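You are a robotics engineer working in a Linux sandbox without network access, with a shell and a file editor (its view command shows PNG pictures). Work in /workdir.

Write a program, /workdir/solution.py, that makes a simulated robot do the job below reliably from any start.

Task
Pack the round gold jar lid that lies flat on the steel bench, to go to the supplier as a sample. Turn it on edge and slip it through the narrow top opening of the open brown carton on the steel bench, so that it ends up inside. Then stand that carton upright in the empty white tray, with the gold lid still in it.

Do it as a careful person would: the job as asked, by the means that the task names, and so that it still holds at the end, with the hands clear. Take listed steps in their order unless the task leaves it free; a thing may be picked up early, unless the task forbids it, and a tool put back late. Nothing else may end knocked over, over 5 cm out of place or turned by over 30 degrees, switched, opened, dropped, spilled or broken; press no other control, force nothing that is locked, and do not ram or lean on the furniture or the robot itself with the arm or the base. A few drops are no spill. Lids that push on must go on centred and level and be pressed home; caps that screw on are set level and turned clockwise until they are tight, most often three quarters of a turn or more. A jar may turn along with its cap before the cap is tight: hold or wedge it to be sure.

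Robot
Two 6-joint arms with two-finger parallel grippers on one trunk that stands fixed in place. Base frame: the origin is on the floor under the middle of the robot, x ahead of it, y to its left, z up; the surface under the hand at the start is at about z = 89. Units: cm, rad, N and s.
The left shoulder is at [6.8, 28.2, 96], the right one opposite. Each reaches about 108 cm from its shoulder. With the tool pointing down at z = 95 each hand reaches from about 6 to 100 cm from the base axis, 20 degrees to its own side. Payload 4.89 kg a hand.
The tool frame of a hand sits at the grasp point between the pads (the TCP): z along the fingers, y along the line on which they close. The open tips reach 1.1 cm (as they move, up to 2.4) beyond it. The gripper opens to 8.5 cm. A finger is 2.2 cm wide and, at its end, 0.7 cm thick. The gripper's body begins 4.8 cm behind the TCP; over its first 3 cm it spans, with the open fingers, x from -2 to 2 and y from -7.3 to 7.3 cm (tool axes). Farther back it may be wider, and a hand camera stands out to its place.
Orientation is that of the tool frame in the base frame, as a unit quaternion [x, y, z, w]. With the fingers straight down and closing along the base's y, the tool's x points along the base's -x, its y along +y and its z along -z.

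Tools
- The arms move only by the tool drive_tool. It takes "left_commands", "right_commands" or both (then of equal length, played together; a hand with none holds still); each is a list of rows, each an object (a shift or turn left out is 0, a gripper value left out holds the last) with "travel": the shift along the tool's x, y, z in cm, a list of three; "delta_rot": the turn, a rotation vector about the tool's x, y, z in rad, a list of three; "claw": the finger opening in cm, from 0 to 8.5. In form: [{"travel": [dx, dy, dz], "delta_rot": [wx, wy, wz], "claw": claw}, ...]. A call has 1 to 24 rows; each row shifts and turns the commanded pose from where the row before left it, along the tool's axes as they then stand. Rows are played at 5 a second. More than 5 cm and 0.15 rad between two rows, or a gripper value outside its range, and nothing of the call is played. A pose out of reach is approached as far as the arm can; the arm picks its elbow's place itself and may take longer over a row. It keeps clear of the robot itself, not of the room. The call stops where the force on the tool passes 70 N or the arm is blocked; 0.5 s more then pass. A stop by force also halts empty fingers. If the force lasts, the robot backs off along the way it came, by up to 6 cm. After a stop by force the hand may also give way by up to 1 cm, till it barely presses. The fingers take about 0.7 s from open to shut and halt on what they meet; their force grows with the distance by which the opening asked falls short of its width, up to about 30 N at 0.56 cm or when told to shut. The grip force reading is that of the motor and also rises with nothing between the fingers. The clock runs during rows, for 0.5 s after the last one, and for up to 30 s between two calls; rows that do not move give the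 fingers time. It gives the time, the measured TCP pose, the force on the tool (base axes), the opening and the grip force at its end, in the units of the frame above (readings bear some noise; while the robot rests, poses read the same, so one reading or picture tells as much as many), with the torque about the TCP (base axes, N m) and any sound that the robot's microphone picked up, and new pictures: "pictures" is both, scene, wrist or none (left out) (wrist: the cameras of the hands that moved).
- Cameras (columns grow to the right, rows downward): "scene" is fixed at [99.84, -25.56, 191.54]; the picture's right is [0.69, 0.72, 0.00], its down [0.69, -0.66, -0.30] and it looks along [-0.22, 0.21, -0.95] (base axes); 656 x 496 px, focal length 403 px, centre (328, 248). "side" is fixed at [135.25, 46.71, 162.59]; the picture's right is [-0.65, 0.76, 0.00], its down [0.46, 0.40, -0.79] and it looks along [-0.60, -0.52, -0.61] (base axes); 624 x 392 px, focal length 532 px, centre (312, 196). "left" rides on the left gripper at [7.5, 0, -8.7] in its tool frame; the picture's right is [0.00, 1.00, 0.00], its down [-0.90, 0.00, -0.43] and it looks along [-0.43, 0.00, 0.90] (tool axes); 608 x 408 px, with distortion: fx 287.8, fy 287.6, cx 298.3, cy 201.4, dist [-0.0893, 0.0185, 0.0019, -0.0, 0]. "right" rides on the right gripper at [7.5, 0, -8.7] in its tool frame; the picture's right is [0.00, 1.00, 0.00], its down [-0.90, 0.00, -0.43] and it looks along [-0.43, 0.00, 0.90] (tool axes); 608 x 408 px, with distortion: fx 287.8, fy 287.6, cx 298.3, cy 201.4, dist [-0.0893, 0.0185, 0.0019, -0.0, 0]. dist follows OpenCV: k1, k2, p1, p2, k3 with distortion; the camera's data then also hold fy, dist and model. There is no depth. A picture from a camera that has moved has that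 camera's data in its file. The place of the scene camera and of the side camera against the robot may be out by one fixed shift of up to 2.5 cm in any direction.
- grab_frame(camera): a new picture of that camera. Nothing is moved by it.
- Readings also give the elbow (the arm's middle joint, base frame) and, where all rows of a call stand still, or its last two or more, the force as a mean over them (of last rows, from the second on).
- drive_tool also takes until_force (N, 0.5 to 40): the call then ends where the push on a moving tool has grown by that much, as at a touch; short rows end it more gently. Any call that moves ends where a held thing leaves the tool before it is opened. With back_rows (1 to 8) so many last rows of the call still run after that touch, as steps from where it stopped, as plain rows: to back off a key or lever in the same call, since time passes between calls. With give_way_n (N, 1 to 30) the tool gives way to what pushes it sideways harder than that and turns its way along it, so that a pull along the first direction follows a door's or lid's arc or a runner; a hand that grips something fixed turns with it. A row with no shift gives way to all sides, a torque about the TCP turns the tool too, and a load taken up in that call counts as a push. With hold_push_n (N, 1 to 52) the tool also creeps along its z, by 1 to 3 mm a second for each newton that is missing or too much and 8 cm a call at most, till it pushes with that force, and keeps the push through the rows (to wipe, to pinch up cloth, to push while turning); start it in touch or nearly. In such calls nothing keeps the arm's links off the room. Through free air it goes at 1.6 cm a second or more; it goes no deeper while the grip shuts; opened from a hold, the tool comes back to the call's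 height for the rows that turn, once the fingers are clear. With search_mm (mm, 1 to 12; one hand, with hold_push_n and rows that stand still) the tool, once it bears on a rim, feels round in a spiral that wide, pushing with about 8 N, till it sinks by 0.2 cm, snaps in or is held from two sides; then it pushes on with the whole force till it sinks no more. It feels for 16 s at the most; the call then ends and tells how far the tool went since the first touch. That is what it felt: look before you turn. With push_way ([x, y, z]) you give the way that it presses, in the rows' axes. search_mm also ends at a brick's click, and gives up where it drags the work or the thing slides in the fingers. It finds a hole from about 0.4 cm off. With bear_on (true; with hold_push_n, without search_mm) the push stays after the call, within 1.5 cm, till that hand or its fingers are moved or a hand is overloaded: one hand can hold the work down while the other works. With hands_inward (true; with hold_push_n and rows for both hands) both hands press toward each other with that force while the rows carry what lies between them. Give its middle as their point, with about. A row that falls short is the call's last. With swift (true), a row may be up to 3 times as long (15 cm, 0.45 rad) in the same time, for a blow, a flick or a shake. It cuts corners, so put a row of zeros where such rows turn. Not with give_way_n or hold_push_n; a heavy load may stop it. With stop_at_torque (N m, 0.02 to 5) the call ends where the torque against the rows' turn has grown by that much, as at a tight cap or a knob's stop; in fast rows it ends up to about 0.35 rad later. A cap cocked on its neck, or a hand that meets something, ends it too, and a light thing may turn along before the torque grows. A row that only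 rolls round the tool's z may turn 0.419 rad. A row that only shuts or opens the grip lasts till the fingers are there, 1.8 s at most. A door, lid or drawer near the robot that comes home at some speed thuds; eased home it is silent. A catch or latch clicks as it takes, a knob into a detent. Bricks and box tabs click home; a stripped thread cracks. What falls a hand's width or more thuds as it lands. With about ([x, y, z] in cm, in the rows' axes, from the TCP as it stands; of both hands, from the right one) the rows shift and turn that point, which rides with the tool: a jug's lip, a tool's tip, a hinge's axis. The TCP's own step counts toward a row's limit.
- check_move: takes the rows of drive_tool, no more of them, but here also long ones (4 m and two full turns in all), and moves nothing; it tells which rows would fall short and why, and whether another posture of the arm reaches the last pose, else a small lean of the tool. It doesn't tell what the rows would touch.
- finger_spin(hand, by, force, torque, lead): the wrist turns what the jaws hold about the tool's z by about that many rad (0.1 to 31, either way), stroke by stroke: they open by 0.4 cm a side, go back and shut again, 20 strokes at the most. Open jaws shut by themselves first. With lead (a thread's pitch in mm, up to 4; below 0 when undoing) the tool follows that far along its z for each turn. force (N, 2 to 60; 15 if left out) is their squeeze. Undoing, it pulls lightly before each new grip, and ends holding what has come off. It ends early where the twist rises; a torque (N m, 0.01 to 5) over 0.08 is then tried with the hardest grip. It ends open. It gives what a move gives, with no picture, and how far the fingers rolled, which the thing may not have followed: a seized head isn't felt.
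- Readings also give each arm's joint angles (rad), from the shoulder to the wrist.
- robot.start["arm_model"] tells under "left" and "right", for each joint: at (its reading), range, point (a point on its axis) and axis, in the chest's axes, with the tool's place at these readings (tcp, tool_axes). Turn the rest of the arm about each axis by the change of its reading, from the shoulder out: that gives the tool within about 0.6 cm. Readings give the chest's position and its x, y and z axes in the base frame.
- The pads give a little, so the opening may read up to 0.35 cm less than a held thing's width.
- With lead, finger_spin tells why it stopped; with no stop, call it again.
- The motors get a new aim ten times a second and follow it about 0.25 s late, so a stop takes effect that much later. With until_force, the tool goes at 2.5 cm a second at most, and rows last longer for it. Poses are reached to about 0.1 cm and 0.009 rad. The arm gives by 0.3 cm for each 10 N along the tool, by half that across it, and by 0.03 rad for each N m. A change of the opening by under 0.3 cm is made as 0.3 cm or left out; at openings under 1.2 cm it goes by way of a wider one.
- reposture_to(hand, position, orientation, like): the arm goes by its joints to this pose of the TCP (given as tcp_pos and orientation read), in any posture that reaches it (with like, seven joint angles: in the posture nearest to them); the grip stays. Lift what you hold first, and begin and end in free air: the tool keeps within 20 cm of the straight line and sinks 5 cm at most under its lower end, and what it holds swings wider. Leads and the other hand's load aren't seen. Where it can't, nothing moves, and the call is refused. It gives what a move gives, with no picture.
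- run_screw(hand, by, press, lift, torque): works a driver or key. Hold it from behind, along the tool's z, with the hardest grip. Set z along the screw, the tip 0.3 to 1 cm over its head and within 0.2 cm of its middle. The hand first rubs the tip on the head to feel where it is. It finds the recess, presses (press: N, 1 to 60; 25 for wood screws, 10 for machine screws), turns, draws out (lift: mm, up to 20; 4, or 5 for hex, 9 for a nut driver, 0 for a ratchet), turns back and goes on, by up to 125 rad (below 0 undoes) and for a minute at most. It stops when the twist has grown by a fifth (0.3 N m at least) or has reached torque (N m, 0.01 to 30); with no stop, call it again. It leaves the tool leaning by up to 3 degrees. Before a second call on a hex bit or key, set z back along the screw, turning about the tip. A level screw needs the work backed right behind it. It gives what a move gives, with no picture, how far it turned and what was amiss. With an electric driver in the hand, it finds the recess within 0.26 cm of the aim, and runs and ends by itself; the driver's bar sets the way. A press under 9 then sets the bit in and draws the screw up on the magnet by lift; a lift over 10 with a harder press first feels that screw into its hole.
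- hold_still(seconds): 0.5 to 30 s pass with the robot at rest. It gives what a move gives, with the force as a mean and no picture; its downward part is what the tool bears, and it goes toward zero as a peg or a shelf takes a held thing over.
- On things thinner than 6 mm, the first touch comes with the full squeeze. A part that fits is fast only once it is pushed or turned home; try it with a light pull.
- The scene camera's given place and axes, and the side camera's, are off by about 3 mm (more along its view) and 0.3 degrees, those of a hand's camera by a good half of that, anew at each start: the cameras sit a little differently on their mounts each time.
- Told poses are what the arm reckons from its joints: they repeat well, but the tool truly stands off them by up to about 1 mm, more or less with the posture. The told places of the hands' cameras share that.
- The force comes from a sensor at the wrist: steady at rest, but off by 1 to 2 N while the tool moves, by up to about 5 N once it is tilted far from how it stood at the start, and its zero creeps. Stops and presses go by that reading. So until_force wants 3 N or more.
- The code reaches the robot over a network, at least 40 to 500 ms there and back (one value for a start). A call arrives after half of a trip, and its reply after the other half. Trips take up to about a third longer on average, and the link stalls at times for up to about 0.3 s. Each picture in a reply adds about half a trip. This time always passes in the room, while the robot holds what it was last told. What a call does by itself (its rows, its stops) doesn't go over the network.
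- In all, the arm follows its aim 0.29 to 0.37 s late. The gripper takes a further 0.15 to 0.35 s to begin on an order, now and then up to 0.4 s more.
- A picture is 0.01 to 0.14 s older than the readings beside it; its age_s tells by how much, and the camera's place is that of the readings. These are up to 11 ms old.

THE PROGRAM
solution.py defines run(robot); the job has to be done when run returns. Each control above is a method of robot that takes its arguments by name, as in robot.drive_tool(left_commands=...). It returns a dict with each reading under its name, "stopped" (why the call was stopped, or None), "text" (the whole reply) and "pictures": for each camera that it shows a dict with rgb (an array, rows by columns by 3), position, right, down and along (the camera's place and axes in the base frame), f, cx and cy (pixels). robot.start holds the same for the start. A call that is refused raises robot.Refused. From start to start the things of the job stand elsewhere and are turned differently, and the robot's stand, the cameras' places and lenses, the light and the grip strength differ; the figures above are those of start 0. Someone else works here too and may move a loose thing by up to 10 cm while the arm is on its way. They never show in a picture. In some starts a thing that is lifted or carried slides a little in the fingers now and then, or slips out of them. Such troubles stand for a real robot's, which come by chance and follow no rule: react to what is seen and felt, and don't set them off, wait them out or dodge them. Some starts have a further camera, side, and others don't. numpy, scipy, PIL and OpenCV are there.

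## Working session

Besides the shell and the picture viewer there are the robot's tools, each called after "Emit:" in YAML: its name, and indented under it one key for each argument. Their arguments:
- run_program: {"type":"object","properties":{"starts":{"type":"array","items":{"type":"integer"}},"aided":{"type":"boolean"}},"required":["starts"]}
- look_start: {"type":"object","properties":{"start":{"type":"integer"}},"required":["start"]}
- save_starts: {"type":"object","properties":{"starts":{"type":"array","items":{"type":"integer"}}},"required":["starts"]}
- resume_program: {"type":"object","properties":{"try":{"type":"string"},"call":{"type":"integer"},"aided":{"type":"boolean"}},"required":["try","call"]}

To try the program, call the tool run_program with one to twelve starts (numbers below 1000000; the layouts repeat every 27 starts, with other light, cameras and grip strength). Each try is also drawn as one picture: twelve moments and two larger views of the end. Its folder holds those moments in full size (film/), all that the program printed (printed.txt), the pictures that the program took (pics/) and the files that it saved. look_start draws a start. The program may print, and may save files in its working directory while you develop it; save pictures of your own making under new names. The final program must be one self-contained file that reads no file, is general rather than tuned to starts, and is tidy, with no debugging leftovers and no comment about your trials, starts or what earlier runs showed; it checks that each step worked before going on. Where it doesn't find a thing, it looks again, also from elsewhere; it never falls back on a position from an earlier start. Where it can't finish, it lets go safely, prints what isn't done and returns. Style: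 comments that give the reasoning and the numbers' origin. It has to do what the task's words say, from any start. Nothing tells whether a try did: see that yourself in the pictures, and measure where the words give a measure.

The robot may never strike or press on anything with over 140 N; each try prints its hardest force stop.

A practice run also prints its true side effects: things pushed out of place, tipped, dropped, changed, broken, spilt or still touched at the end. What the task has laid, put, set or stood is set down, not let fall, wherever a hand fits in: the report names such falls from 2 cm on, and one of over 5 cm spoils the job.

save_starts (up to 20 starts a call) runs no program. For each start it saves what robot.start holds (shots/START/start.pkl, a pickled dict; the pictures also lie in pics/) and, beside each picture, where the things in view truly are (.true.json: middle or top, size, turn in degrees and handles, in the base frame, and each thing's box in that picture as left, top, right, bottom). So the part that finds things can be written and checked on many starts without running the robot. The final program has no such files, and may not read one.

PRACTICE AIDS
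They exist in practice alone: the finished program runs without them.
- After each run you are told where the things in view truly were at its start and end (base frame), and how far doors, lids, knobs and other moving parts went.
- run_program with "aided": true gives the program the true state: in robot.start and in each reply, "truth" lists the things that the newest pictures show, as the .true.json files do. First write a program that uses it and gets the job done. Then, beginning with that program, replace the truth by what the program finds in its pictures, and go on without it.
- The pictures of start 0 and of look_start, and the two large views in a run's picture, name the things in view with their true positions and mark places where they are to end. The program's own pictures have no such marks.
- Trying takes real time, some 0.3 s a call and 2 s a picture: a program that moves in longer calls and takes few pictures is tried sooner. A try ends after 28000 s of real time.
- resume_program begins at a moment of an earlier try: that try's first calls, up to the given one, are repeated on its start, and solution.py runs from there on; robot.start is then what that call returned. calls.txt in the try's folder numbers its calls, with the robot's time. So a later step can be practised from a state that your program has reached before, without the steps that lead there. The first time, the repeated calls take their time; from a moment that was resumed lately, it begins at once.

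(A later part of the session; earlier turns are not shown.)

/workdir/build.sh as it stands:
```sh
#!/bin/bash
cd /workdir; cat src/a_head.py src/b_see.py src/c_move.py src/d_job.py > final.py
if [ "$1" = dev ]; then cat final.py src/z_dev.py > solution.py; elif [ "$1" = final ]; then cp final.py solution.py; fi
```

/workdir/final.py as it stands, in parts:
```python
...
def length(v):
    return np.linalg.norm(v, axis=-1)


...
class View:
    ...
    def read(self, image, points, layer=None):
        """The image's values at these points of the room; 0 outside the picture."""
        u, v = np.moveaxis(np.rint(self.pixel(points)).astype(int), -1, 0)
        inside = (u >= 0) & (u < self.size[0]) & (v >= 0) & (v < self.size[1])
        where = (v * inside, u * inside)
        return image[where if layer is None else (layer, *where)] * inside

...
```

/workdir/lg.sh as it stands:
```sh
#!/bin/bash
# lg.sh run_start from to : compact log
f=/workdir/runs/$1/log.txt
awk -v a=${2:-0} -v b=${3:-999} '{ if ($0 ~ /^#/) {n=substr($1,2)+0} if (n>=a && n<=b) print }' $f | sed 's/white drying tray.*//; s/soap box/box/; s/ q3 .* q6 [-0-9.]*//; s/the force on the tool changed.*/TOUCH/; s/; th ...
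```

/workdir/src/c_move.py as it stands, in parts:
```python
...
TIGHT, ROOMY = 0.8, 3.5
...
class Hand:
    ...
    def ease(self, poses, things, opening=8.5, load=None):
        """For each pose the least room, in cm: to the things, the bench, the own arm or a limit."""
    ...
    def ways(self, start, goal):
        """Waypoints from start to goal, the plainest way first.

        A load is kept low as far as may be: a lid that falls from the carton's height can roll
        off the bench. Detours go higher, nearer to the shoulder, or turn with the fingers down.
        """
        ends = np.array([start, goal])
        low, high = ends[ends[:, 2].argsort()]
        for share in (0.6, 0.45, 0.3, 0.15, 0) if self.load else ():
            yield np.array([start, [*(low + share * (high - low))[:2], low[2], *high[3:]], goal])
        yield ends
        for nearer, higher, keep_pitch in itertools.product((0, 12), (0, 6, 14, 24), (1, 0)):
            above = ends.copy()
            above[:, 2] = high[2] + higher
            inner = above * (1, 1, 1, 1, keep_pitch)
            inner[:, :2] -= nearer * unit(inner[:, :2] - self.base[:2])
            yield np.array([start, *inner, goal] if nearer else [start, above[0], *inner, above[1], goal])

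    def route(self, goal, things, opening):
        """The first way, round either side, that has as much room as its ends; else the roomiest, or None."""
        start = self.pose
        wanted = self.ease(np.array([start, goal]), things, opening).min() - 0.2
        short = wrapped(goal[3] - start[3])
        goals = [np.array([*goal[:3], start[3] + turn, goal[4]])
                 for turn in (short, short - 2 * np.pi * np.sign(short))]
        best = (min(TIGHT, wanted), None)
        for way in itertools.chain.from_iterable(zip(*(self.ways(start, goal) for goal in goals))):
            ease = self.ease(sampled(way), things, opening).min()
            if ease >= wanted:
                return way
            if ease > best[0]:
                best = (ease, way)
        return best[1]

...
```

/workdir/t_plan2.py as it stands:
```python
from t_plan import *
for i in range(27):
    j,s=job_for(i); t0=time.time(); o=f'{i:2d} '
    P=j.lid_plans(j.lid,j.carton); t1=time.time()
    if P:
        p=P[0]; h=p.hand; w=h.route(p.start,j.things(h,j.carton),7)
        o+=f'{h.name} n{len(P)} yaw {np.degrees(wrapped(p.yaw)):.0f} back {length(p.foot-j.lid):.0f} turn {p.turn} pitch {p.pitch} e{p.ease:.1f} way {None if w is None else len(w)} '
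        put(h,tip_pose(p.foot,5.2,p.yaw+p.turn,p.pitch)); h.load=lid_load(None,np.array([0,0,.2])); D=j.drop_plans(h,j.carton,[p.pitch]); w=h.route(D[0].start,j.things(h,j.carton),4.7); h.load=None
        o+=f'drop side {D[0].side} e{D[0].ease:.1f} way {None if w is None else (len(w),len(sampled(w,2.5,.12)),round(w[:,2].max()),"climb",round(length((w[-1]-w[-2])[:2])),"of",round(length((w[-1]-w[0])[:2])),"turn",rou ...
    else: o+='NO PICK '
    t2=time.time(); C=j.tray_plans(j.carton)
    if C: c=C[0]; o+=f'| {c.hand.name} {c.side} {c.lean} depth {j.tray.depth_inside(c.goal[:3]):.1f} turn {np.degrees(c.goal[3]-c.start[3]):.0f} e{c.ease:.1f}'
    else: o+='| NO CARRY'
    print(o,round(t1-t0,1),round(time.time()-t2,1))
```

```bash
cd /workdir && python3 - <<'E'
p='src/c_move.py'; s=open(p).read()
def rep(a,b):
    global s
    assert s.count(a)==1,(s.count(a),a)
    s=s.replace(a,b)
rep('''        low, high = ends[ends[:, 2].argsort()]
        for share in (0.6, 0.45, 0.3, 0.15, 0) if self.load else ():
            yield np.array([start, [*(low + share * (high - low))[:2], low[2], *high[3:]], goal])
''','''        order = ends[:, 2].argsort()
        low, high = ends[order]
        for short_by in (8, 10, 12, 15, 18, 22) if self.load else ():
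            share = short_by / max(length((high - low)[:2]), short_by)
            climb = np.array([[*(high + share * (low - high))[:2], z, *high[3:]] for z in (low[2], high[2])])
            yield np.array([start, *climb[order], goal])
''')
rep('''        """The first way, round either side, that has as much room as its ends; else the roomiest, or None."""
        start = self.pose
        wanted = self.ease(np.array([start, goal]), things, opening).min() - 0.2
''','''        """The first way, round either side, that has as much room as its ends; else the roomiest, or None.

        A load is only carried past things that a hand's camera has measured; there 2 is enough.
        """
        start = self.pose
        wanted = min(self.ease(np.array([start, goal]), things, opening).min() - 0.2, 2 if self.load else ROOMY)
''')
s=s.replace("climb = np.array([[*(high","rise = np.array([[*(high").replace("*climb[order]","*rise[order]")
open(p,'w').write(s)
E
./build.sh; python3 t_plan2.py | sed 's/.*drop side/side/; s/|.*//' | cut -c1-190
```

```text
side 1 e3.5 way (4, 16, 109, 'climb', 15, 'of', 16, 'turn', np.float64(-0.4)) 
side 1 e3.5 way (4, 22, 108, 'climb', 8, 'of', 19, 'turn', np.float64(-1.4)) 
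side 1 e3.5 way (4, 27, 108, 'climb', 12, 'of', 18, 'turn', np.float64(-1.8)) 
side -1 e3.5 way (4, 33, 108, 'climb', 15, 'of', 25, 'turn', np.float64(-2.3)) 
side 1 e3.5 way (4, 27, 109, 'climb', 12, 'of', 23, 'turn', np.float64(-1.9)) 
side -1 e3.5 way (4, 15, 108, 'climb', 12, 'of', 21, 'turn', np.float64(0.2)) 
side 1 e3.5 way (4, 21, 108, 'climb', 15, 'of', 18, 'turn', np.float64(-1.1)) 
side -1 e3.5 way (4, 22, 108, 'climb', 15, 'of', 24, 'turn', np.float64(-1.2)) 
side 1 e3.5 way (4, 21, 108, 'climb', 8, 'of', 29, 'turn', np.float64(-1.3)) 
side 1 e3.5 way (4, 20, 108, 'climb', 8, 'of', 31, 'turn', np.float64(-0.8)) 
side 1 e3.5 way (4, 20, 108, 'climb', 8, 'of', 26, 'turn', np.float64(-1.2)) 
side 1 e3.5 way (4, 31, 109, 'climb', 10, 'of', 19, 'turn', np.float64(-2.4)) 
side 1 e3.5 way (4, 24, 108, 'climb', 12, 'of', 39, 'turn', np.float64(-1.5)) 
side -1 e3.5 way (4, 15, 108, 'climb', 10, 'of', 19, 'turn', np.float64(-0.5)) 
side 1 e3.5 way (4, 21, 108, 'climb', 8, 'of', 19, 'turn', np.float64(-1.3)) 
side -1 e3.5 way (4, 20, 108, 'climb', 12, 'of', 17, 'turn', np.float64(-1.0)) 
side 1 e3.5 way (4, 17, 108, 'climb', 10, 'of', 18, 'turn', np.float64(-0.7)) 
side 1 e3.5 way (4, 22, 108, 'climb', 10, 'of', 18, 'turn', np.float64(-1.4)) 
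side -1 e3.5 way (4, 13, 108, 'climb', 12, 'of', 15, 'turn', np.float64(-0.0)) 
side 1 e3.5 way (4, 23, 108, 'climb', 8, 'of', 39, 'turn', np.float64(-0.7)) 
side 1 e3.5 way (4, 20, 108, 'climb', 10, 'of', 35, 'turn', np.float64(0.5)) 
21 NO PICK 
side -1 e3.5 way (4, 20, 108, 'climb', 8, 'of', 20, 'turn', np.float64(-1.1)) 
side 1 e3.5 way (4, 18, 108, 'climb', 12, 'of', 17, 'turn', np.float64(0.8)) 
side 1 e3.5 way (4, 19, 108, 'climb', 15, 'of', 17, 'turn', np.float64(0.7)) 
side -1 e3.5 way (4, 27, 108, 'climb', 15, 'of', 19, 'turn', np.float64(-1.7)) 
26 NO PICK 
```

```bash
cd /workdir && python3 - <<'E'
p='src/c_move.py'; s=open(p).read()
a="        A load is only carried past things that a hand's camera has measured; there 2 is enough.\n"
assert a in s
s=s.replace(a,"        With a load, 2 will do for the sake of a low way: the carton's place is then known to 0.5.\n")
open(p,'w').write(s)
E
./build.sh dev && python3 -c "import solution" && rm -f log.txt
```

```text
(no output)
```

Emit:
run_program:
  starts: [300,311,321,223,203,310,322,323,324,325,326,327]

```text
start 300: the program ran to its end; ended at 293 s after 164 calls; force stops 0; side effects: none; picture: runs/020_start300/film.png
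truly, at the start (base frame, cm): lid middle [78.2, 25.0, 89.7], turned -90.0 degrees; box top [62.1, 6.0, 89.4], turned -122.0 degrees; soap box middle [62.1, 6.0, 94.0], turned -122.0 degrees; white drying tray top [96.6, -27.7, 89.4], turned -41.0 degrees; soap box flap middle [65.1, 4.2, 100.7], turned to 135.0 degrees (shut 0.0, open 135.0); batch card middle [69.0, -31.0, 89.0], turned -87.0 degrees
truly, at the end (base frame, cm): lid middle [93.9, -26.5, 92.2], turned 77.0 degrees; box top [94.3, -25.7, 89.8], turned -101.0 degrees; soap box middle [94.3, -25.7, 94.4], turned -101.0 degrees; white drying tray top [96.6, -27.7, 89.4], turned -41.0 degrees; batch card middle [69.0, -31.0, 89.0], turned -87.0 degrees
truly, parts that move: soap box flap turns from 0 (shut) to 135 (open) degrees: 135 at the start, 135 to 135.3 on the way, 135.3 at the end; soap cutter handle turns from 0 (shut) to 74 (open) degrees: 74 at the start, 74 to 74 on the way, 74 at the end
Setback: the lid is not between the fingers
Setback: the lid does not stand on edge
Setback: the lid is not between the fingers
Done: the lid is in the carton, which stands in the tray.

start 311: the program ran to its end; ended at 95 s after 55 calls; force stops 0; side effects: none; picture: runs/020_start311/film.png
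truly, at the start (base frame, cm): lid middle [67.9, 20.0, 89.7], turned -90.0 degrees; box top [48.9, 19.3, 89.4], turned 109.0 degrees; soap box middle [48.9, 19.3, 94.0], turned 109.0 degrees; white drying tray top [68.3, -9.3, 89.4], turned -129.0 degrees; soap box flap middle [45.6, 18.2, 100.7], turned to 135.0 degrees (shut 0.0, open 135.0); drying tray middle [68.3, -9.3, 90.1], turned -129.0 degrees; batch card middle [59.0, -36.0, 89.0], turned -87.0 degrees
truly, at the end (base frame, cm): lid middle [70.6, -6.6, 92.1], turned -72.0 degrees; box top [70.5, -6.8, 89.8], turned 108.0 degrees; soap box middle [70.5, -6.8, 94.4], turned 108.0 degrees; white drying tray top [68.3, -9.3, 89.4], turned -129.0 degrees; batch card middle [59.0, -36.0, 89.0], turned -87.0 degrees; soap cutter handle middle [91.4, 50.0, 104.9], turned to 74.0 degrees (shut 0.0, open 74.0)
truly, parts that move: soap box flap turns from 0 (shut) to 135 (open) degrees: 135 at the start, 135 to 135 on the way, 135 at the end; soap cutter handle turns from 0 (shut) to 74 (open) degrees: 74 at the start, 74 to 74 on the way, 74 at the end; eleventh wire peg turns from 0 (shut) to 360 (open) degrees: -0 at the start, -0 to -0 on the way, -0 at the end; tenth wire peg turns from 0 (shut) to 360 (open) degrees: -0 at the start, -0 to -0 on the way, -0 at the end; ninth wire peg turns from 0 (shut) to 360 (open) degrees: 0 at the start, 0 to 0 on the way, 0 at the end; eighth wire peg turns from 0 (shut) to 360 (open) degrees: -0 at the start, -0 to -0 on the way, -0 at the end; sixth wire peg turns from 0 (shut) to 360 (open) degrees: 0 at the start, 0 to 0 on the way, 0 at the end; fifth wire peg turns from 0 (shut) to 360 (open) degrees: 0 at the start, 0 to 0 on the way, 0 at the end
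Done: the lid is in the carton, which stands in the tray.

start 321: the program ran to its end; ended at 124 s after 60 calls; force stops 0; side effects: none; picture: runs/020_start321/film.png
truly, at the start (base frame, cm): lid middle [65.0, 23.5, 89.7], turned -90.0 degrees; box top [48.6, 20.6, 89.4], turned -136.0 degrees; soap box middle [48.6, 20.6, 94.0], turned -136.0 degrees; white drying tray top [84.7, -31.3, 89.4], turned -3.0 degrees; soap box flap middle [51.0, 18.1, 100.7], turned to 135.0 degrees (shut 0.0, open 135.0); batch card middle [59.0, -36.0, 89.0], turned -87.0 degrees; drying tray middle [84.7, -31.3, 90.1], turned -3.0 degrees; eleventh wire peg middle [99.1, 35.2, 113.8], turned to -0.0 degrees (shut 0.0, open 360.0); soap cutter handle middle [91.4, 50.0, 104.9], turned to 74.0 degrees (shut 0.0, open 74.0); tenth wire peg middle [99.1, 38.0, 113.8], turned to -0.0 degrees (shut 0.0, open 360.0); ninth wire peg middle [99.1, 40.9, 113.8], turned to 0.0 degrees (shut 0.0, open 360.0); eighth wire peg middle [99.1, 43.7, 113.8], turned to -0.0 degrees (shut 0.0, open 360.0)
truly, at the end (base frame, cm): lid middle [80.3, -31.8, 92.2], turned -137.0 degrees; box top [81.0, -31.3, 89.8], turned -136.0 degrees; soap box middle [81.0, -31.3, 94.4], turned -136.0 degrees; white drying tray top [84.7, -31.3, 89.4], turned -3.0 degrees; batch card middle [59.0, -36.0, 89.0], turned -87.0 degrees; soap box flap middle [83.4, -33.8, 101.1], turned to 135.0 degrees (shut 0.0, open 135.0); soap cutter handle middle [91.4, 50.0, 104.9], turned to 74.0 degrees (shut 0.0, open 74.0)
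truly, parts that move: soap box flap turns from 0 (shut) to 135 (open) degrees: 135 at the start, 135 to 135 on the way, 135 at the end; eleventh wire peg turns from 0 (shut) to 360 (open) degrees: -0 at the start, -0 to -0 on the way, -0 at the end; soap cutter handle turns from 0 (shut) to 74 (open) degrees: 74 at the start, 74 to 74 on the way, 74 at the end; tenth wire peg turns from 0 (shut) to 360 (open) degrees: -0 at the start, -0 to -0 on the way, -0 at the end; ninth wire peg turns from 0 (shut) to 360 (open) degrees: 0 at the start, 0 to 0 on the way, 0 at the end; eighth wire peg turns from 0 (shut) to 360 (open) degrees: -0 at the start, -0 to -0 on the way, -0 at the end; seventh wire peg turns from 0 (shut) to 360 (open) degrees: -0 at the start, -0 to -0 on the way, -0 at the end; sixth wire peg turns from 0 (shut) to 360 (open) degrees: 0 at the start, 0 to 0 on the way, 0 at the end
Done: the lid is in the carton, which stands in the tray.

start 223: the program ran to its end; ended at 177 s after 95 calls; force stops 0; side effects: none; picture: runs/020_start223/film.png
truly, at the start (base frame, cm): lid middle [71.2, 20.0, 89.7], turned -90.0 degrees; box top [65.1, -3.2, 89.4], turned -89.0 degrees; soap box middle [65.1, -3.2, 94.0], turned -89.0 degrees; white drying tray top [91.7, -21.5, 89.4], turned 122.0 degrees; soap box flap middle [68.6, -3.1, 100.7], turned to 135.0 degrees (shut 0.0, open 135.0); batch card middle [69.0, -36.0, 89.0], turned -87.0 degrees
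truly, at the end (base frame, cm): lid middle [90.4, -19.9, 92.1], turned -89.0 degrees; box top [89.7, -19.0, 89.8], turned -88.0 degrees; soap box middle [89.7, -19.0, 94.4], turned -88.0 degrees; white drying tray top [91.7, -21.5, 89.4], turned 122.0 degrees; batch card middle [69.0, -36.0, 89.0], turned -87.0 degrees
truly, parts that move: soap box flap turns from 0 (shut) to 135 (open) degrees: 135 at the start, 135 to 135 on the way, 135 at the end; soap cutter handle turns from 0 (shut) to 74 (open) degrees: 74 at the start, 74 to 74 on the way, 74 at the end; eleventh wire peg turns from 0 (shut) to 360 (open) degrees: -0 at the start, -0 to -0 on the way, -0 at the end; tenth wire peg turns from 0 (shut) to 360 (open) degrees: -0 at the start, -0 to -0 on the way, -0 at the end
Setback: the lid is not between the fingers
Done: the lid is in the carton, which stands in the tray.

start 203: the program ran to its end; ended at 200 s after 154 calls; force stops 0; side effects: none; picture: runs/020_start203/film.png
truly, at the start (base frame, cm): lid middle [67.9, 20.0, 89.7], turned -90.0 degrees; box top [48.9, 19.3, 89.4], turned 108.0 degrees; soap box middle [48.9, 19.3, 94.0], turned 108.0 degrees; white drying tray top [68.3, -9.3, 89.4], turned -129.0 degrees; soap box flap middle [45.6, 18.2, 100.7], turned to 135.0 degrees (shut 0.0, open 135.0); drying tray middle [68.3, -9.3, 90.1], turned -129.0 degrees; soap cutter handle middle [91.5, 50.0, 104.9], turned to 74.0 degrees (shut 0.0, open 74.0); batch card middle [59.0, -36.0, 89.0], turned -87.0 degrees
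truly, at the end (base frame, cm): lid middle [48.7, 18.1, 99.7], turned 32.0 degrees; box top [48.9, 19.3, 89.4], turned 108.0 degrees; soap box middle [48.9, 19.3, 94.0], turned 108.0 degrees; white drying tray top [68.3, -9.3, 89.4], turned -129.0 degrees; soap box flap middle [45.6, 18.2, 100.7], turned to 135.3 degrees (shut 0.0, open 135.0); batch card middle [59.0, -36.0, 89.0], turned -87.0 degrees; soap cutter handle middle [91.5, 50.0, 104.9], turned to 74.0 degrees (shut 0.0, open 74.0)
truly, parts that move: soap box flap turns from 0 (shut) to 135 (open) degrees: 135 at the start, 135 to 135.3 on the way, 135.3 at the end; soap cutter handle turns from 0 (shut) to 74 (open) degrees: 74 at the start, 74 to 74 on the way, 74 at the end
Setback: the lid is not between the fingers
Setback: the lid lies on top of the carton
Setback: the lid lies on top of the carton
Setback: the lid lies on top of the carton
Setback: the lid lies on top of the carton
Setback: the lid lies on top of the carton
Setback: the lid lies on top of the carton
Setback: the lid lies on top of the carton
Setback: the lid lies on top of the carton
Setback: the lid lies on top of the carton
Setback: the lid lies on top of the carton
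Setback: the lid lies on top of the carton
Setback: the lid lies on top of the carton
Setback: the lid lies on top of the carton
Not done: the lid is not in the carton, and the carton does not stand in the tray.

start 310: the program ran to its end; ended at 107 s after 58 calls; force stops 0; side effects: none; picture: runs/020_start310/film.png
truly, at the start (base frame, cm): lid middle [70.0, 26.4, 89.7], turned -90.0 degrees; box top [54.5, 22.3, 89.4], turned -40.0 degrees; soap box middle [54.5, 22.3, 94.0], turned -40.0 degrees; white drying tray top [88.2, -29.7, 89.4], turned -6.0 degrees; soap box flap middle [56.7, 25.0, 100.7], turned to 135.0 degrees (shut 0.0, open 135.0); batch card middle [64.0, -36.0, 89.0], turned -87.0 degrees
truly, at the end (base frame, cm): lid middle [85.2, -29.8, 92.2], turned 141.0 degrees; box top [85.0, -29.4, 89.8], turned -39.0 degrees; soap box middle [85.0, -29.4, 94.4], turned -39.0 degrees; white drying tray top [88.2, -29.7, 89.4], turned -6.0 degrees; batch card middle [64.0, -36.0, 89.0], turned -87.0 degrees
truly, parts that move: soap box flap turns from 0 (shut) to 135 (open) degrees: 135 at the start, 135 to 135 on the way, 135 at the end; soap cutter handle turns from 0 (shut) to 74 (open) degrees: 74 at the start, 74 to 74 on the way, 74 at the end; eleventh wire peg turns from 0 (shut) to 360 (open) degrees: -0 at the start, -0 to -0 on the way, -0 at the end; ninth wire peg turns from 0 (shut) to 360 (open) degrees: 0 at the start, 0 to 0 on the way, 0 at the end; eighth wire peg turns from 0 (shut) to 360 (open) degrees: -0 at the start, -0 to -0 on the way, -0 at the end; seventh wire peg turns from 0 (shut) to 360 (open) degrees: -0 at the start, -0 to -0 on the way, -0 at the end; sixth wire peg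 turns from 0 (shut) to 360 (open) degrees: 0 at the start, 0 to 0 on the way, 0 at the end; fifth wire peg turns from 0 (shut) to 360 (open) degrees: 0 at the start, 0 to 0 on the way, 0 at the end
Done: the lid is in the carton, which stands in the tray.

start 322: the program ran to its end; ended at 127 s after 59 calls; force stops 0; side effects: none; picture: runs/020_start322/film.png
truly, at the start (base frame, cm): lid middle [75.0, 16.7, 89.7], turned -90.0 degrees; box top [59.7, 5.5, 89.4], turned -113.0 degrees; soap box middle [59.7, 5.5, 94.0], turned -113.0 degrees; white drying tray top [96.6, -17.1, 89.4], turned 80.0 degrees; soap box flap middle [62.9, 4.1, 100.7], turned to 135.0 degrees (shut 0.0, open 135.0); batch card middle [69.0, -36.0, 89.0], turned -87.0 degrees
truly, at the end (base frame, cm): lid middle [97.2, -13.7, 92.2], turned -117.0 degrees; box top [97.2, -14.1, 89.8], turned -114.0 degrees; soap box middle [97.2, -14.1, 94.4], turned -114.0 degrees; white drying tray top [96.6, -17.1, 89.4], turned 80.0 degrees; batch card middle [69.0, -36.0, 89.0], turned -87.0 degrees
truly, parts that move: soap box flap turns from 0 (shut) to 135 (open) degrees: 135 at the start, 135 to 135 on the way, 135 at the end; soap cutter handle turns from 0 (shut) to 74 (open) degrees: 74 at the start, 74 to 74 on the way, 74 at the end
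Done: the lid is in the carton, which stands in the tray.

start 323: the program ran to its end; ended at 419 s after 186 calls; force stops 0; side effects: none; picture: runs/020_start323/film.png
truly, at the start (base frame, cm): lid middle [74.3, 15.0, 89.7], turned -90.0 degrees; box top [67.9, -15.6, 89.4], turned 138.0 degrees; soap box middle [67.9, -15.6, 94.0], turned 138.0 degrees; white drying tray top [98.5, -38.0, 89.4], turned -89.0 degrees; soap box flap middle [65.6, -18.2, 100.7], turned to 135.0 degrees (shut 0.0, open 135.0); batch card middle [64.0, -41.0, 89.0], turned -87.0 degrees
truly, at the end (base frame, cm): lid middle [74.3, 15.0, 89.7], turned -90.0 degrees; box top [67.9, -15.6, 89.4], turned 138.0 degrees; soap box middle [67.9, -15.6, 94.0], turned 138.0 degrees; white drying tray top [98.5, -38.0, 89.4], turned -89.0 degrees; soap box flap middle [65.6, -18.2, 100.7], turned to 135.0 degrees (shut 0.0, open 135.0); batch card middle [64.0, -41.0, 89.0], turned -87.0 degrees
truly, parts that move: soap box flap turns from 0 (shut) to 135 (open) degrees: 135 at the start, 135 to 135 on the way, 135 at the end; eleventh wire peg turns from 0 (shut) to 360 (open) degrees: -0 at the start, -0 to -0 on the way, -0 at the end; tenth wire peg turns from 0 (shut) to 360 (open) degrees: -0 at the start, -0 to -0 on the way, -0 at the end; soap cutter handle turns from 0 (shut) to 74 (open) degrees: 74 at the start, 74 to 74 on the way, 74 at the end; ninth wire peg turns from 0 (shut) to 360 (open) degrees: 0 at the start, 0 to 0 on the way, 0 at the end; eighth wire peg turns from 0 (shut) to 360 (open) degrees: -0 at the start, -0 to -0 on the way, -0 at the end
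Setback: no hand has room to take the lid
Setback: no hand has room to take the lid
Setback: no hand has room to take the lid
Setback: no hand has room to take the lid
Setback: no hand has room to take the lid
Setback: no hand has room to take the lid
Setback: no hand has room to take the lid
Setback: no hand has room to take the lid
Setback: no hand has room to take the lid
Setback: no hand has room to take the lid
Setback: no hand has room to take the lid
Setback: no hand has room to take the lid
Setback: no hand has room to take the lid
Setback: no hand has room to take the lid
Not done: the lid is not in the carton, and the carton does not stand in the tray.

start 324: the program ran to its end; ended at 138 s after 72 calls; force stops 0; side effects: none; picture: runs/020_start324/film.png
truly, at the start (base frame, cm): lid middle [78.9, 20.0, 89.7], turned -90.0 degrees; box top [84.3, 10.1, 89.4], turned 89.0 degrees; soap box middle [84.3, 10.1, 94.0], turned 89.0 degrees; white drying tray top [96.0, -18.8, 89.4], turned -19.0 degrees; soap box flap middle [80.8, 10.1, 100.7], turned to 135.0 degrees (shut 0.0, open 135.0)
truly, at the end (base frame, cm): lid middle [88.0, -11.9, 92.2], turned 42.0 degrees; box top [88.1, -11.5, 89.8], turned -141.0 degrees; soap box middle [88.1, -11.5, 94.4], turned -141.0 degrees; white drying tray top [96.0, -18.8, 89.4], turned -19.0 degrees; batch card middle [69.0, -36.0, 89.0], turned -87.0 degrees
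truly, parts that move: soap box flap turns from 0 (shut) to 135 (open) degrees: 135 at the start, 135 to 135 on the way, 135 at the end; eleventh wire peg turns from 0 (shut) to 360 (open) degrees: -0 at the start, -0 to -0 on the way, -0 at the end; soap cutter handle turns from 0 (shut) to 74 (open) degrees: 74 at the start, 74 to 74 on the way, 74 at the end
Done: the lid is in the carton, which stands in the tray.

start 325: the program ran to its end; ended at 101 s after 57 calls; force stops 0; side effects: none; picture: runs/020_start325/film.png
truly, at the start (base frame, cm): lid middle [70.0, 21.9, 89.7], turned -90.0 degrees; box top [53.8, 11.5, 89.4], turned 84.0 degrees; soap box middle [53.8, 11.5, 94.0], turned 84.0 degrees; white drying tray top [84.5, -10.8, 89.4], turned -86.0 degrees; soap box flap middle [50.3, 11.9, 100.7], turned to 135.0 degrees (shut 0.0, open 135.0); batch card middle [64.0, -31.0, 89.0], turned -87.0 degrees; soap cutter handle middle [96.4, 55.0, 104.9], turned to 74.0 degrees (shut 0.0, open 74.0)
truly, at the end (base frame, cm): lid middle [85.1, -14.4, 92.2], turned -98.0 degrees; box top [85.2, -14.6, 89.8], turned 83.0 degrees; soap box middle [85.2, -14.6, 94.4], turned 83.0 degrees; white drying tray top [84.5, -10.8, 89.4], turned -86.0 degrees; batch card middle [64.0, -31.0, 89.0], turned -87.0 degrees
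truly, parts that move: soap box flap turns from 0 (shut) to 135 (open) degrees: 135 at the start, 135 to 135 on the way, 135 at the end; soap cutter handle turns from 0 (shut) to 74 (open) degrees: 74 at the start, 74 to 74 on the way, 74 at the end
Done: the lid is in the carton, which stands in the tray.

start 326: the program ran to its end; ended at 279 s after 143 calls; force stops 0; side effects: none; picture: runs/020_start326/film.png
truly, at the start (base frame, cm): lid middle [61.7, 15.0, 89.7], turned -90.0 degrees; box top [59.1, 1.7, 89.4], turned 94.0 degrees; soap box middle [59.1, 1.7, 94.0], turned 94.0 degrees; white drying tray top [82.7, -34.9, 89.4], turned -95.0 degrees; soap box flap middle [55.6, 1.4, 100.7], turned to 135.0 degrees (shut 0.0, open 135.0); batch card middle [59.0, -41.0, 89.0], turned -87.0 degrees; drying tray middle [82.7, -34.9, 90.1], turned -95.0 degrees
truly, at the end (base frame, cm): lid middle [83.0, -36.6, 92.1], turned -65.0 degrees; box top [82.7, -35.6, 89.8], turned 115.0 degrees; soap box middle [82.7, -35.6, 94.4], turned 115.0 degrees; white drying tray top [82.7, -34.9, 89.4], turned -95.0 degrees; soap box flap middle [79.5, -37.0, 101.1], turned to 135.0 degrees (shut 0.0, open 135.0); batch card middle [59.0, -41.0, 89.0], turned -87.0 degrees; soap cutter handle middle [91.5, 45.0, 104.9], turned to 74.0 degrees (shut 0.0, open 74.0)
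truly, parts that move: soap box flap turns from 0 (shut) to 135 (open) degrees: 135 at the start, 135 to 135 on the way, 135 at the end; soap cutter handle turns from 0 (shut) to 74 (open) degrees: 74 at the start, 74 to 74 on the way, 74 at the end; eleventh wire peg turns from 0 (shut) to 360 (open) degrees: -0 at the start, -0 to -0 on the way, -0 at the end; ninth wire peg turns from 0 (shut) to 360 (open) degrees: 0 at the start, 0 to 0 on the way, 0 at the end; eighth wire peg turns from 0 (shut) to 360 (open) degrees: -0 at the start, -0 to -0 on the way, -0 at the end; seventh wire peg turns from 0 (shut) to 360 (open) degrees: -0 at the start, -0 to -0 on the way, -0 at the end; sixth wire peg turns from 0 (shut) to 360 (open) degrees: 0 at the start, 0 to 0 on the way, 0 at the end; tenth wire peg turns from 0 (shut) to 360 (open) degrees: -0 at the start, -0 to -0 on the way, -0 at the end
Setback: the lid is not between the fingers
Setback: the lid is not between the fingers
Setback: the lid is not between the fingers
Done: the lid is in the carton, which stands in the tray.

start 327: the program ran to its end; ended at 709 s after 405 calls; force stops 0; side effects: mica/cap on the floor; picture: runs/020_start327/film.png
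truly, at the start (base frame, cm): lid middle [78.2, 25.0, 89.7], turned -90.0 degrees; box top [62.1, 6.0, 89.4], turned -121.0 degrees; soap box middle [62.1, 6.0, 94.0], turned -121.0 degrees; white drying tray top [96.6, -27.7, 89.4], turned -41.0 degrees; soap box flap middle [65.1, 4.2, 100.7], turned to 135.0 degrees (shut 0.0, open 135.0); batch card middle [69.0, -31.0, 89.0], turned -87.0 degrees
truly, at the end (base frame, cm): 
truly, parts that move: soap box flap turns from 0 (shut) to 135 (open) degrees: 135 at the start, 135 to 135 on the way, 135 at the end; soap cutter handle turns from 0 (shut) to 74 (open) degrees: 74 at the start, 74 to 74 on the way, 74 at the end
Setback: the lid has turned between the fingers
Setback: the lid is not between the fingers
Setback: the lid is not to be seen
Setback: the lid is not to be seen
Setback: the lid is not to be seen
Setback: the lid is not to be seen
Setback: the lid is not to be seen
Setback: the lid is not to be seen
Setback: the lid is not to be seen
Setback: the lid is not to be seen
Setback: the lid is not to be seen
Setback: the lid is not to be seen
Setback: the lid is not to be seen
Setback: the lid is not to be seen
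Not done: the lid is not in the carton, and the carton does not stand in the tray.
```

```bash
cd /workdir; python3 t_ev.py '020*'; ./lg.sh 020_start327 26 50 | grep -v "find_tray\|pic s"; echo; ./lg.sh 020_start203 24 34
```

```text
020_203 low o4.72 g41>o4.68 g40 | DEEP o4.68 g41 OUT#30 +6s h19 d9.0
020_223 low o4.67 g30 | DEEP o4.67 g24 OUT#28 +5s h15 d5.0 | low o4.67 g29 | DEEP o4.65 g30
020_300 low o4.74 g26>o4.67 g25 | DEEP o4.64 g25 OUT#30 +6s h7 d3.0 | low o4.67 g25 | toppled | low o4.67 g21 | DEEP o4.64 g26 OUT#88 +4s h7 d11.0 | low o4.67 g25 | DEEP o4.67 g20
020_310 low o4.68 g43 | DEEP o4.65 g43
020_311 low o4.68 g40 | DEEP o4.68 g40
020_321 low o4.71 g38 | DEEP o4.68 g38>o4.65 g38 moved[-0.13, -0.09, 1.49]5 moved[-0.13, -0.09, 1.46]5 moved[-0.04, -0.1, 1.39]3 moved[-0.11, -0.07, 1.44]5
020_322 low o4.72 g28 | DEEP o4.68 g25
020_323 
020_324 low o4.68 g34 | DEEP o4.68 g35
020_325 low o4.73 g44 | DEEP o4.67 g44>o4.64 g44
020_326 low o4.68 g22 OUT#20 +3s h5 d2.0 | low o4.68 g22 | DEEP o4.72 g17 OUT#49 +2s h7 d0.0 | low o4.68 g22 | DEEP o4.63 g21 OUT#79 +4s h8 d4.0 | low o4.72 g18 | DEEP o4.63 g22
020_327 low o4.72 g43 | DEEP o4.68 g43 moved[0.67, -0.17, 0.16]-90 | low o4.68 g43 | DEEP o4.64 g43 OUT#66 +8s h19 dNone
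#26 t47.4 left n3 p[77.66, 25.1, 91.52] o4.68 g43.2 F[-0.2, 0.4, 0.5]   
#27 t48.7 left n3 p[77.72, 25.05, 96.26] o4.68 g43.6 F[-0.8, 0.2, 0.0]   
>> put the lid in 2 ('left', 'side -1.0', 'pitch 0.0', 'ease 3.5')
#28 t54.2 left n24 p[71.68, 17.73, 105.92] o4.64 g42.0 F[0.2, 0.0, -0.2]   
#29 t56.5 left n8 p[62.0, 6.26, 108.3] o4.68 g42.7 F[-0.1, 0.1, -0.5]   
#30 pic left
    find_held_lid [0.67, -0.17, 0.16] up -90
!! SETBACK the lid has turned between the fingers
    find_carton [61.4, 6.04, 99.0] y-124 f0.51 gold 0.00 
#32 t58.5 left n1 p[62.03, 6.27, 108.38] o4.68 g42.8 F[0.1, 0.4, -0.4]   
#33 t64.0 left n24 p[75.57, 22.45, 96.35] o4.64 g41.0 F[-0.7, -0.1, -0.6]   
#34 t66.0 left n7 p[77.64, 25.05, 96.28] o4.64 g41.6 F[-0.6, 0.0, 0.2]   
#35 t70.6 left n20 p[77.65, 25.05, 91.13] o4.68 g41.8 F[-0.6, 0.4, 1.1]  stopped in row 20 (left hand): TOUCH
#36 t72.5 left n3 p[77.65, 25.05, 91.13] o8.53 g0.0 F[-0.6, 0.5, 0.7]   
#37 t73.8 left n3 p[77.65, 25.05, 91.13] o8.53 g0.0 F[-0.8, 0.3, 0.3]   
#38 t75.3 left n4 p[77.64, 25.05, 98.07] o8.53 g0.1 F[-0.4, 0.2, -0.5]   
#39 t79.6 left n18 p[54.12, 44.86, 128.13] o8.53 g0.1 F[-0.3, 0.2, 0.4]   
#41 pic right
#42 pic left
    find_carton [61.27, 6.02, 99.0] y-122 f0.56 gold 0.00 
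    find_lid [77.5, 24.75, 89.0] 
>> look into the carton 84 ('left', 'ease 3.5')
#44 t86.2 left n12 p[63.0, 0.03, 108.35] o8.53 g0.0 F[0.2, -0.2, 0.6]   
#45 pic left
    find_carton [61.95, 6.19, 99.0] y-121 f0.61 gold 0.00 
>> take the lid 9 ('left', 'yaw 4.9', 'foot [77.5, 24.8, 89.0]', 'turn 0.0', 'pitch 0.0', 'ease 3.5')
#46 t92.9 left n24 p[75.55, 26.51, 108.31] o7.06 g0.1 F[-0.2, -0.6, 0.1]   
#47 t96.4 left n14 p[76.84, 28.81, 99.14] o7.06 g0.1 F[-1.6, 1.9, 1.3]   
#48 pic left
    find_lid [78.15, 24.5, 89.0] 
#49 t98.0 left n3 p[77.9, 25.51, 93.16] o7.06 g0.2 F[-1.8, 1.9, 1.0]   
#50 pic left
    find_lid [78.15, 24.55, 89.0] 

#24 t39.5 left n3 p[68.46, 18.51, 92.63] o5.69 g0.0 F[-0.1, 0.8, 1.7]   
#25 t41.5 left n6 p[68.11, 19.99, 91.55] o5.69 g0.1 F[-0.1, -0.2, 0.1]   
#26 pic left
    find_lid_on_edge [68.2, 19.65, 89.0] shift 0.30 true 
#27 t42.7 left n1 p[68.23, 19.64, 91.48] o5.69 g0.0 F[-0.2, 0.1, -0.3]   
#28 t45.4 left n3 p[68.2, 19.64, 91.47] o4.68 g41.1 F[-0.1, 0.0, -0.1]   
#29 t46.8 left n3 p[68.27, 19.73, 96.34] o4.68 g41.3 F[0.5, 0.2, -0.3]   
>> put the lid in 2 ('left', 'side 1.0', 'pitch 0.0', 'ease 3.5')
#30 t51.7 left n21 p[49.35, 19.37, 108.42] o3.85 g0.0 F[0.3, 0.0, 0.1]  stopped in row 21 (left hand): the held thing left the tool
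!! SETBACK the lid is not between the fingers
#31 pic scene
    find_carton [49.41, 18.25, 99.0] y114 f0.44 gold 12.02 
#32 t54.9 left n8 p[54.01, 44.97, 127.98] o3.85 g0.1 F[0.8, -0.4, -0.9]   
#33 pic scene
#34 pic right
```

```bash
cd /workdir && ./lg.sh 020_start323 0 36
```

```text
#1 t2.5 left n8 p[53.97, 44.94, 128.05] o8.52 g0.1 F[-0.3, -0.8, 0.5]   
#2 t4.7 right n6 p[54.01, -44.94, 128.01] o8.52 g0.0 F[-1.9, 0.7, 0.4]   
#3 pic scene
#4 pic right
#5 pic left
#6 pic side
    find_cutter [100.3, 44.8, 89.0, 0.0, 0.0]
    find_tray [98.2, -39.0, 91.1] y91 
    find_tray [98.3, -38.4, 91.1] y92 
    find_carton [67.03, -16.08, 99.0] y139 f0.51 gold 0.00 
    find_lid [74.0, 13.9, 89.0] 
>> look into the carton 67 ('right', 'ease 3.5')
#7 t13.1 right n10 p[67.71, -13.09, 106.85] o8.52 g0.1 F[-1.9, 0.0, -0.1]   
#8 pic right
    find_carton [68.18, -15.85, 99.0] y138 f0.63 gold 0.00 
>> take the lid 1 ('right', 'yaw 6.1', 'foot [69.0, 14.6, 89.0]', 'turn -0.7', 'pitch 0.0', 'ease 0.8')
#9 t20.8 right n24 p[67.88, 12.74, 102.25] o7.05 g0.0 F[-2.8, -0.3, 2.7]   
#10 t22.2 right n2 p[69.98, 14.36, 99.23] o7.05 g0.1 F[-2.9, -0.7, 3.2]   
#11 pic right
    find_lid [74.6, 15.3, 89.0] 
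>> take the lid 0 []
!! SETBACK no hand has room to take the lid
#12 pic scene
    find_carton [66.96, -16.05, 99.0] y139 f0.48 gold 0.00 
#13 t26.5 right n3 p[69.99, 14.37, 99.2] o8.52 g0.1 F[-2.4, -0.9, 2.8]   
#14 t28.3 right n4 p[70.02, 14.39, 106.17] o8.52 g0.1 F[-2.4, -0.8, 3.3]   
#15 t34.3 right n24 p[56.36, -36.8, 128.23] o8.52 g0.1 F[-0.5, 0.8, 0.2]   
#16 t36.1 right n3 p[54.0, -44.95, 128.01] o8.52 g0.0 F[-1.1, 0.9, 0.3]   
#17 pic scene
#18 pic right
#19 pic left
#20 pic side
    find_tray [98.2, -39.0, 91.1] y91 
    find_tray [98.3, -38.4, 91.1] y92 
    find_carton [67.05, -16.1, 99.0] y138 f0.51 gold 0.00 
    find_lid [73.9, 13.95, 89.0] 
>> look into the carton 67 ('right', 'ease 3.5')
#21 t45.5 right n10 p[67.08, -13.12, 107.02] o8.52 g0.0 F[-1.6, 0.4, 0.8]   
#22 pic right
    find_carton [68.24, -15.76, 99.0] y138 f0.64 gold 0.00 
>> take the lid 1 ('right', 'yaw 6.1', 'foot [68.9, 14.6, 89.0]', 'turn -0.7', 'pitch 0.0', 'ease 0.8')
#23 t54.2 right n24 p[68.94, 13.68, 100.54] o6.99 g0.0 F[-3.3, -0.4, 3.1]   
#24 t55.5 right n1 p[69.81, 14.54, 99.17] o6.99 g0.1 F[-2.8, -0.3, 2.7]   
#25 pic right
    find_lid [74.55, 15.2, 89.0] 
>> take the lid 0 []
!! SETBACK no hand has room to take the lid
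#26 pic scene
    find_carton [66.97, -16.04, 99.0] y139 f0.49 gold 0.00 
#27 t59.6 right n3 p[69.82, 14.52, 99.16] o8.52 g0.1 F[-3.0, -0.4, 2.4]   
#28 t61.5 right n4 p[69.82, 14.52, 106.19] o8.52 g0.1 F[-2.4, -0.4, 2.0]   
#29 t67.7 right n24 p[56.2, -36.79, 128.09] o8.52 g0.1 F[-1.3, 0.9, 0.6]   
#30 t69.3 right n3 p[54.02, -44.96, 128.05] o8.52 g0.0 F[-0.5, 1.5, 1.3]   
#31 pic scene
#32 pic right
#33 pic left
#34 pic side
    find_tray [98.2, -39.0, 91.1] y91 
    find_tray [98.4, -38.4, 91.1] y92 
    find_carton [67.05, -16.11, 99.0] y138 f0.51 gold 0.00 
    find_lid [73.3, 14.7, 89.0] 
>> look into the carton 67 ('right', 'ease 3.5')
#35 t77.8 right n10 p[68.73, -10.34, 108.03] o8.52 g0.1 F[-0.4, 0.4, 1.0]   
#36 pic right
    find_carton [68.19, -15.79, 99.0] y139 f0.64 gold 0.00 
>> take the lid 1 ('right', 'yaw 6.1', 'foot [68.3, 15.4, 89.0]', 'turn -0.7', 'pitch 0.0', 'ease 0.9')
```

```bash
cd /workdir && ls && wc -l src/* && cat build.sh && cat src/a_head.py
```

```text
base.py
build.sh
carve.npz
carve.py
carve2.py
cut3.py
cut4.py
cut5.py
cutR.pkl
cutfiles.pkl
cutsel.pkl
cutter.npy
data.py
exp1.py
exp2.py
exp3.py
final.py
gold.pkl
held.txt
kin.py
lg.sh
lib.py
lidc.pkl
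m.py
mont.py
old
ov.py
pic.py
pics
piv.pkl
runs
sag.py
shots
shw.py
sm.py
solution.py
src
src_bak1
src_bak2
start0
t1.py
t10.py
t11.py
t12.py
t13.py
t14.py
t15.py
t16.py
t17.py
t18.py
t2.py
t3.py
t4.py
t5.py
t6.py
t7.py
t8.py
t9.py
t_cov.py
t_cs.py
t_ev.py
t_gin.py
t_gold.py
t_held.py
t_held2.py
t_held3.py
t_ik.py
t_in.py
t_plan.py
t_plan2.py
t_see.py
t_stand.py
tab.py
v
   60 src/a_head.py
  452 src/b_see.py
  244 src/c_move.py
  543 src/d_job.py
   23 src/y_shake.py
   43 src/z_dev.py
 1365 total
#!/bin/bash
cd /workdir; cat src/a_head.py src/b_see.py src/c_move.py src/d_job.py > final.py
if [ "$1" = dev ]; then cat final.py src/z_dev.py > solution.py; elif [ "$1" = final ]; then cp final.py solution.py; fi
"""Slip the gold lid into the open carton, then stand the carton in the white tray.

The lid is taken by its rim with the hand lying low, so that one swing of the
wrist puts it on edge.  The carton is then carried by its two narrow walls.
Things are found by laying their known outlines over the edges in the pictures,
and are looked at again just before each touch, as they may have been moved.

Lengths are in cm and angles in rad, in the base frame unless said otherwise.
"""
import itertools
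from functools import partial
from types import SimpleNamespace

import cv2
import numpy as np
from scipy.optimize import least_squares
from scipy.spatial import Delaunay, cKDTree
from scipy.spatial.transform import Rotation

UP = np.array([0.0, 0.0, 1.0])

# Measures of the things of the job.
BENCH = 89.0
LID_RADIUS, LID_HEIGHT = 2.35, 1.5
CARTON_HALF = (3.62, 1.83)          # half length and half width of the card as it shows
CARTON_HEIGHT = 10.0
FLAP_TIP = (4.57, 2.7)              # out from the mouth's middle and up: 3.7 long, at 45 degrees
TAB_TIP = (3.77, 3.4)               # the tuck tab, 1.1 long, is folded back towards the mouth
TRAY_HALF = (16.3, 11.3)            # to the middle of the rim
TRAY_RIM, TRAY_FLOOR = 2.2, 0.4     # heights over the bench
# The part of the bench where a hand can work; the fixed clutter begins behind it.
WORK_X, WORK_Y = (42.0, 102.0), (-56.0, 56.0)


class Setback(Exception):
    """A step did not work out; the job goes on from a new look at the bench."""


def length(v):
    return np.linalg.norm(v, axis=-1)


def unit(v):
    return v / length(v)[..., None]


def heading(angle):
    """The level unit vector at this angle from the base's x."""
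    return np.stack([np.cos(angle), np.sin(angle), np.zeros_like(angle)], -1)


def wrapped(angle):
    return (angle + np.pi) % (2 * np.pi) - np.pi


def grid(*axes):
    """All combinations of the values given for each coordinate, one in a row."""
    return np.stack(np.meshgrid(*axes, indexing="ij"), -1).reshape(-1, len(axes))
```

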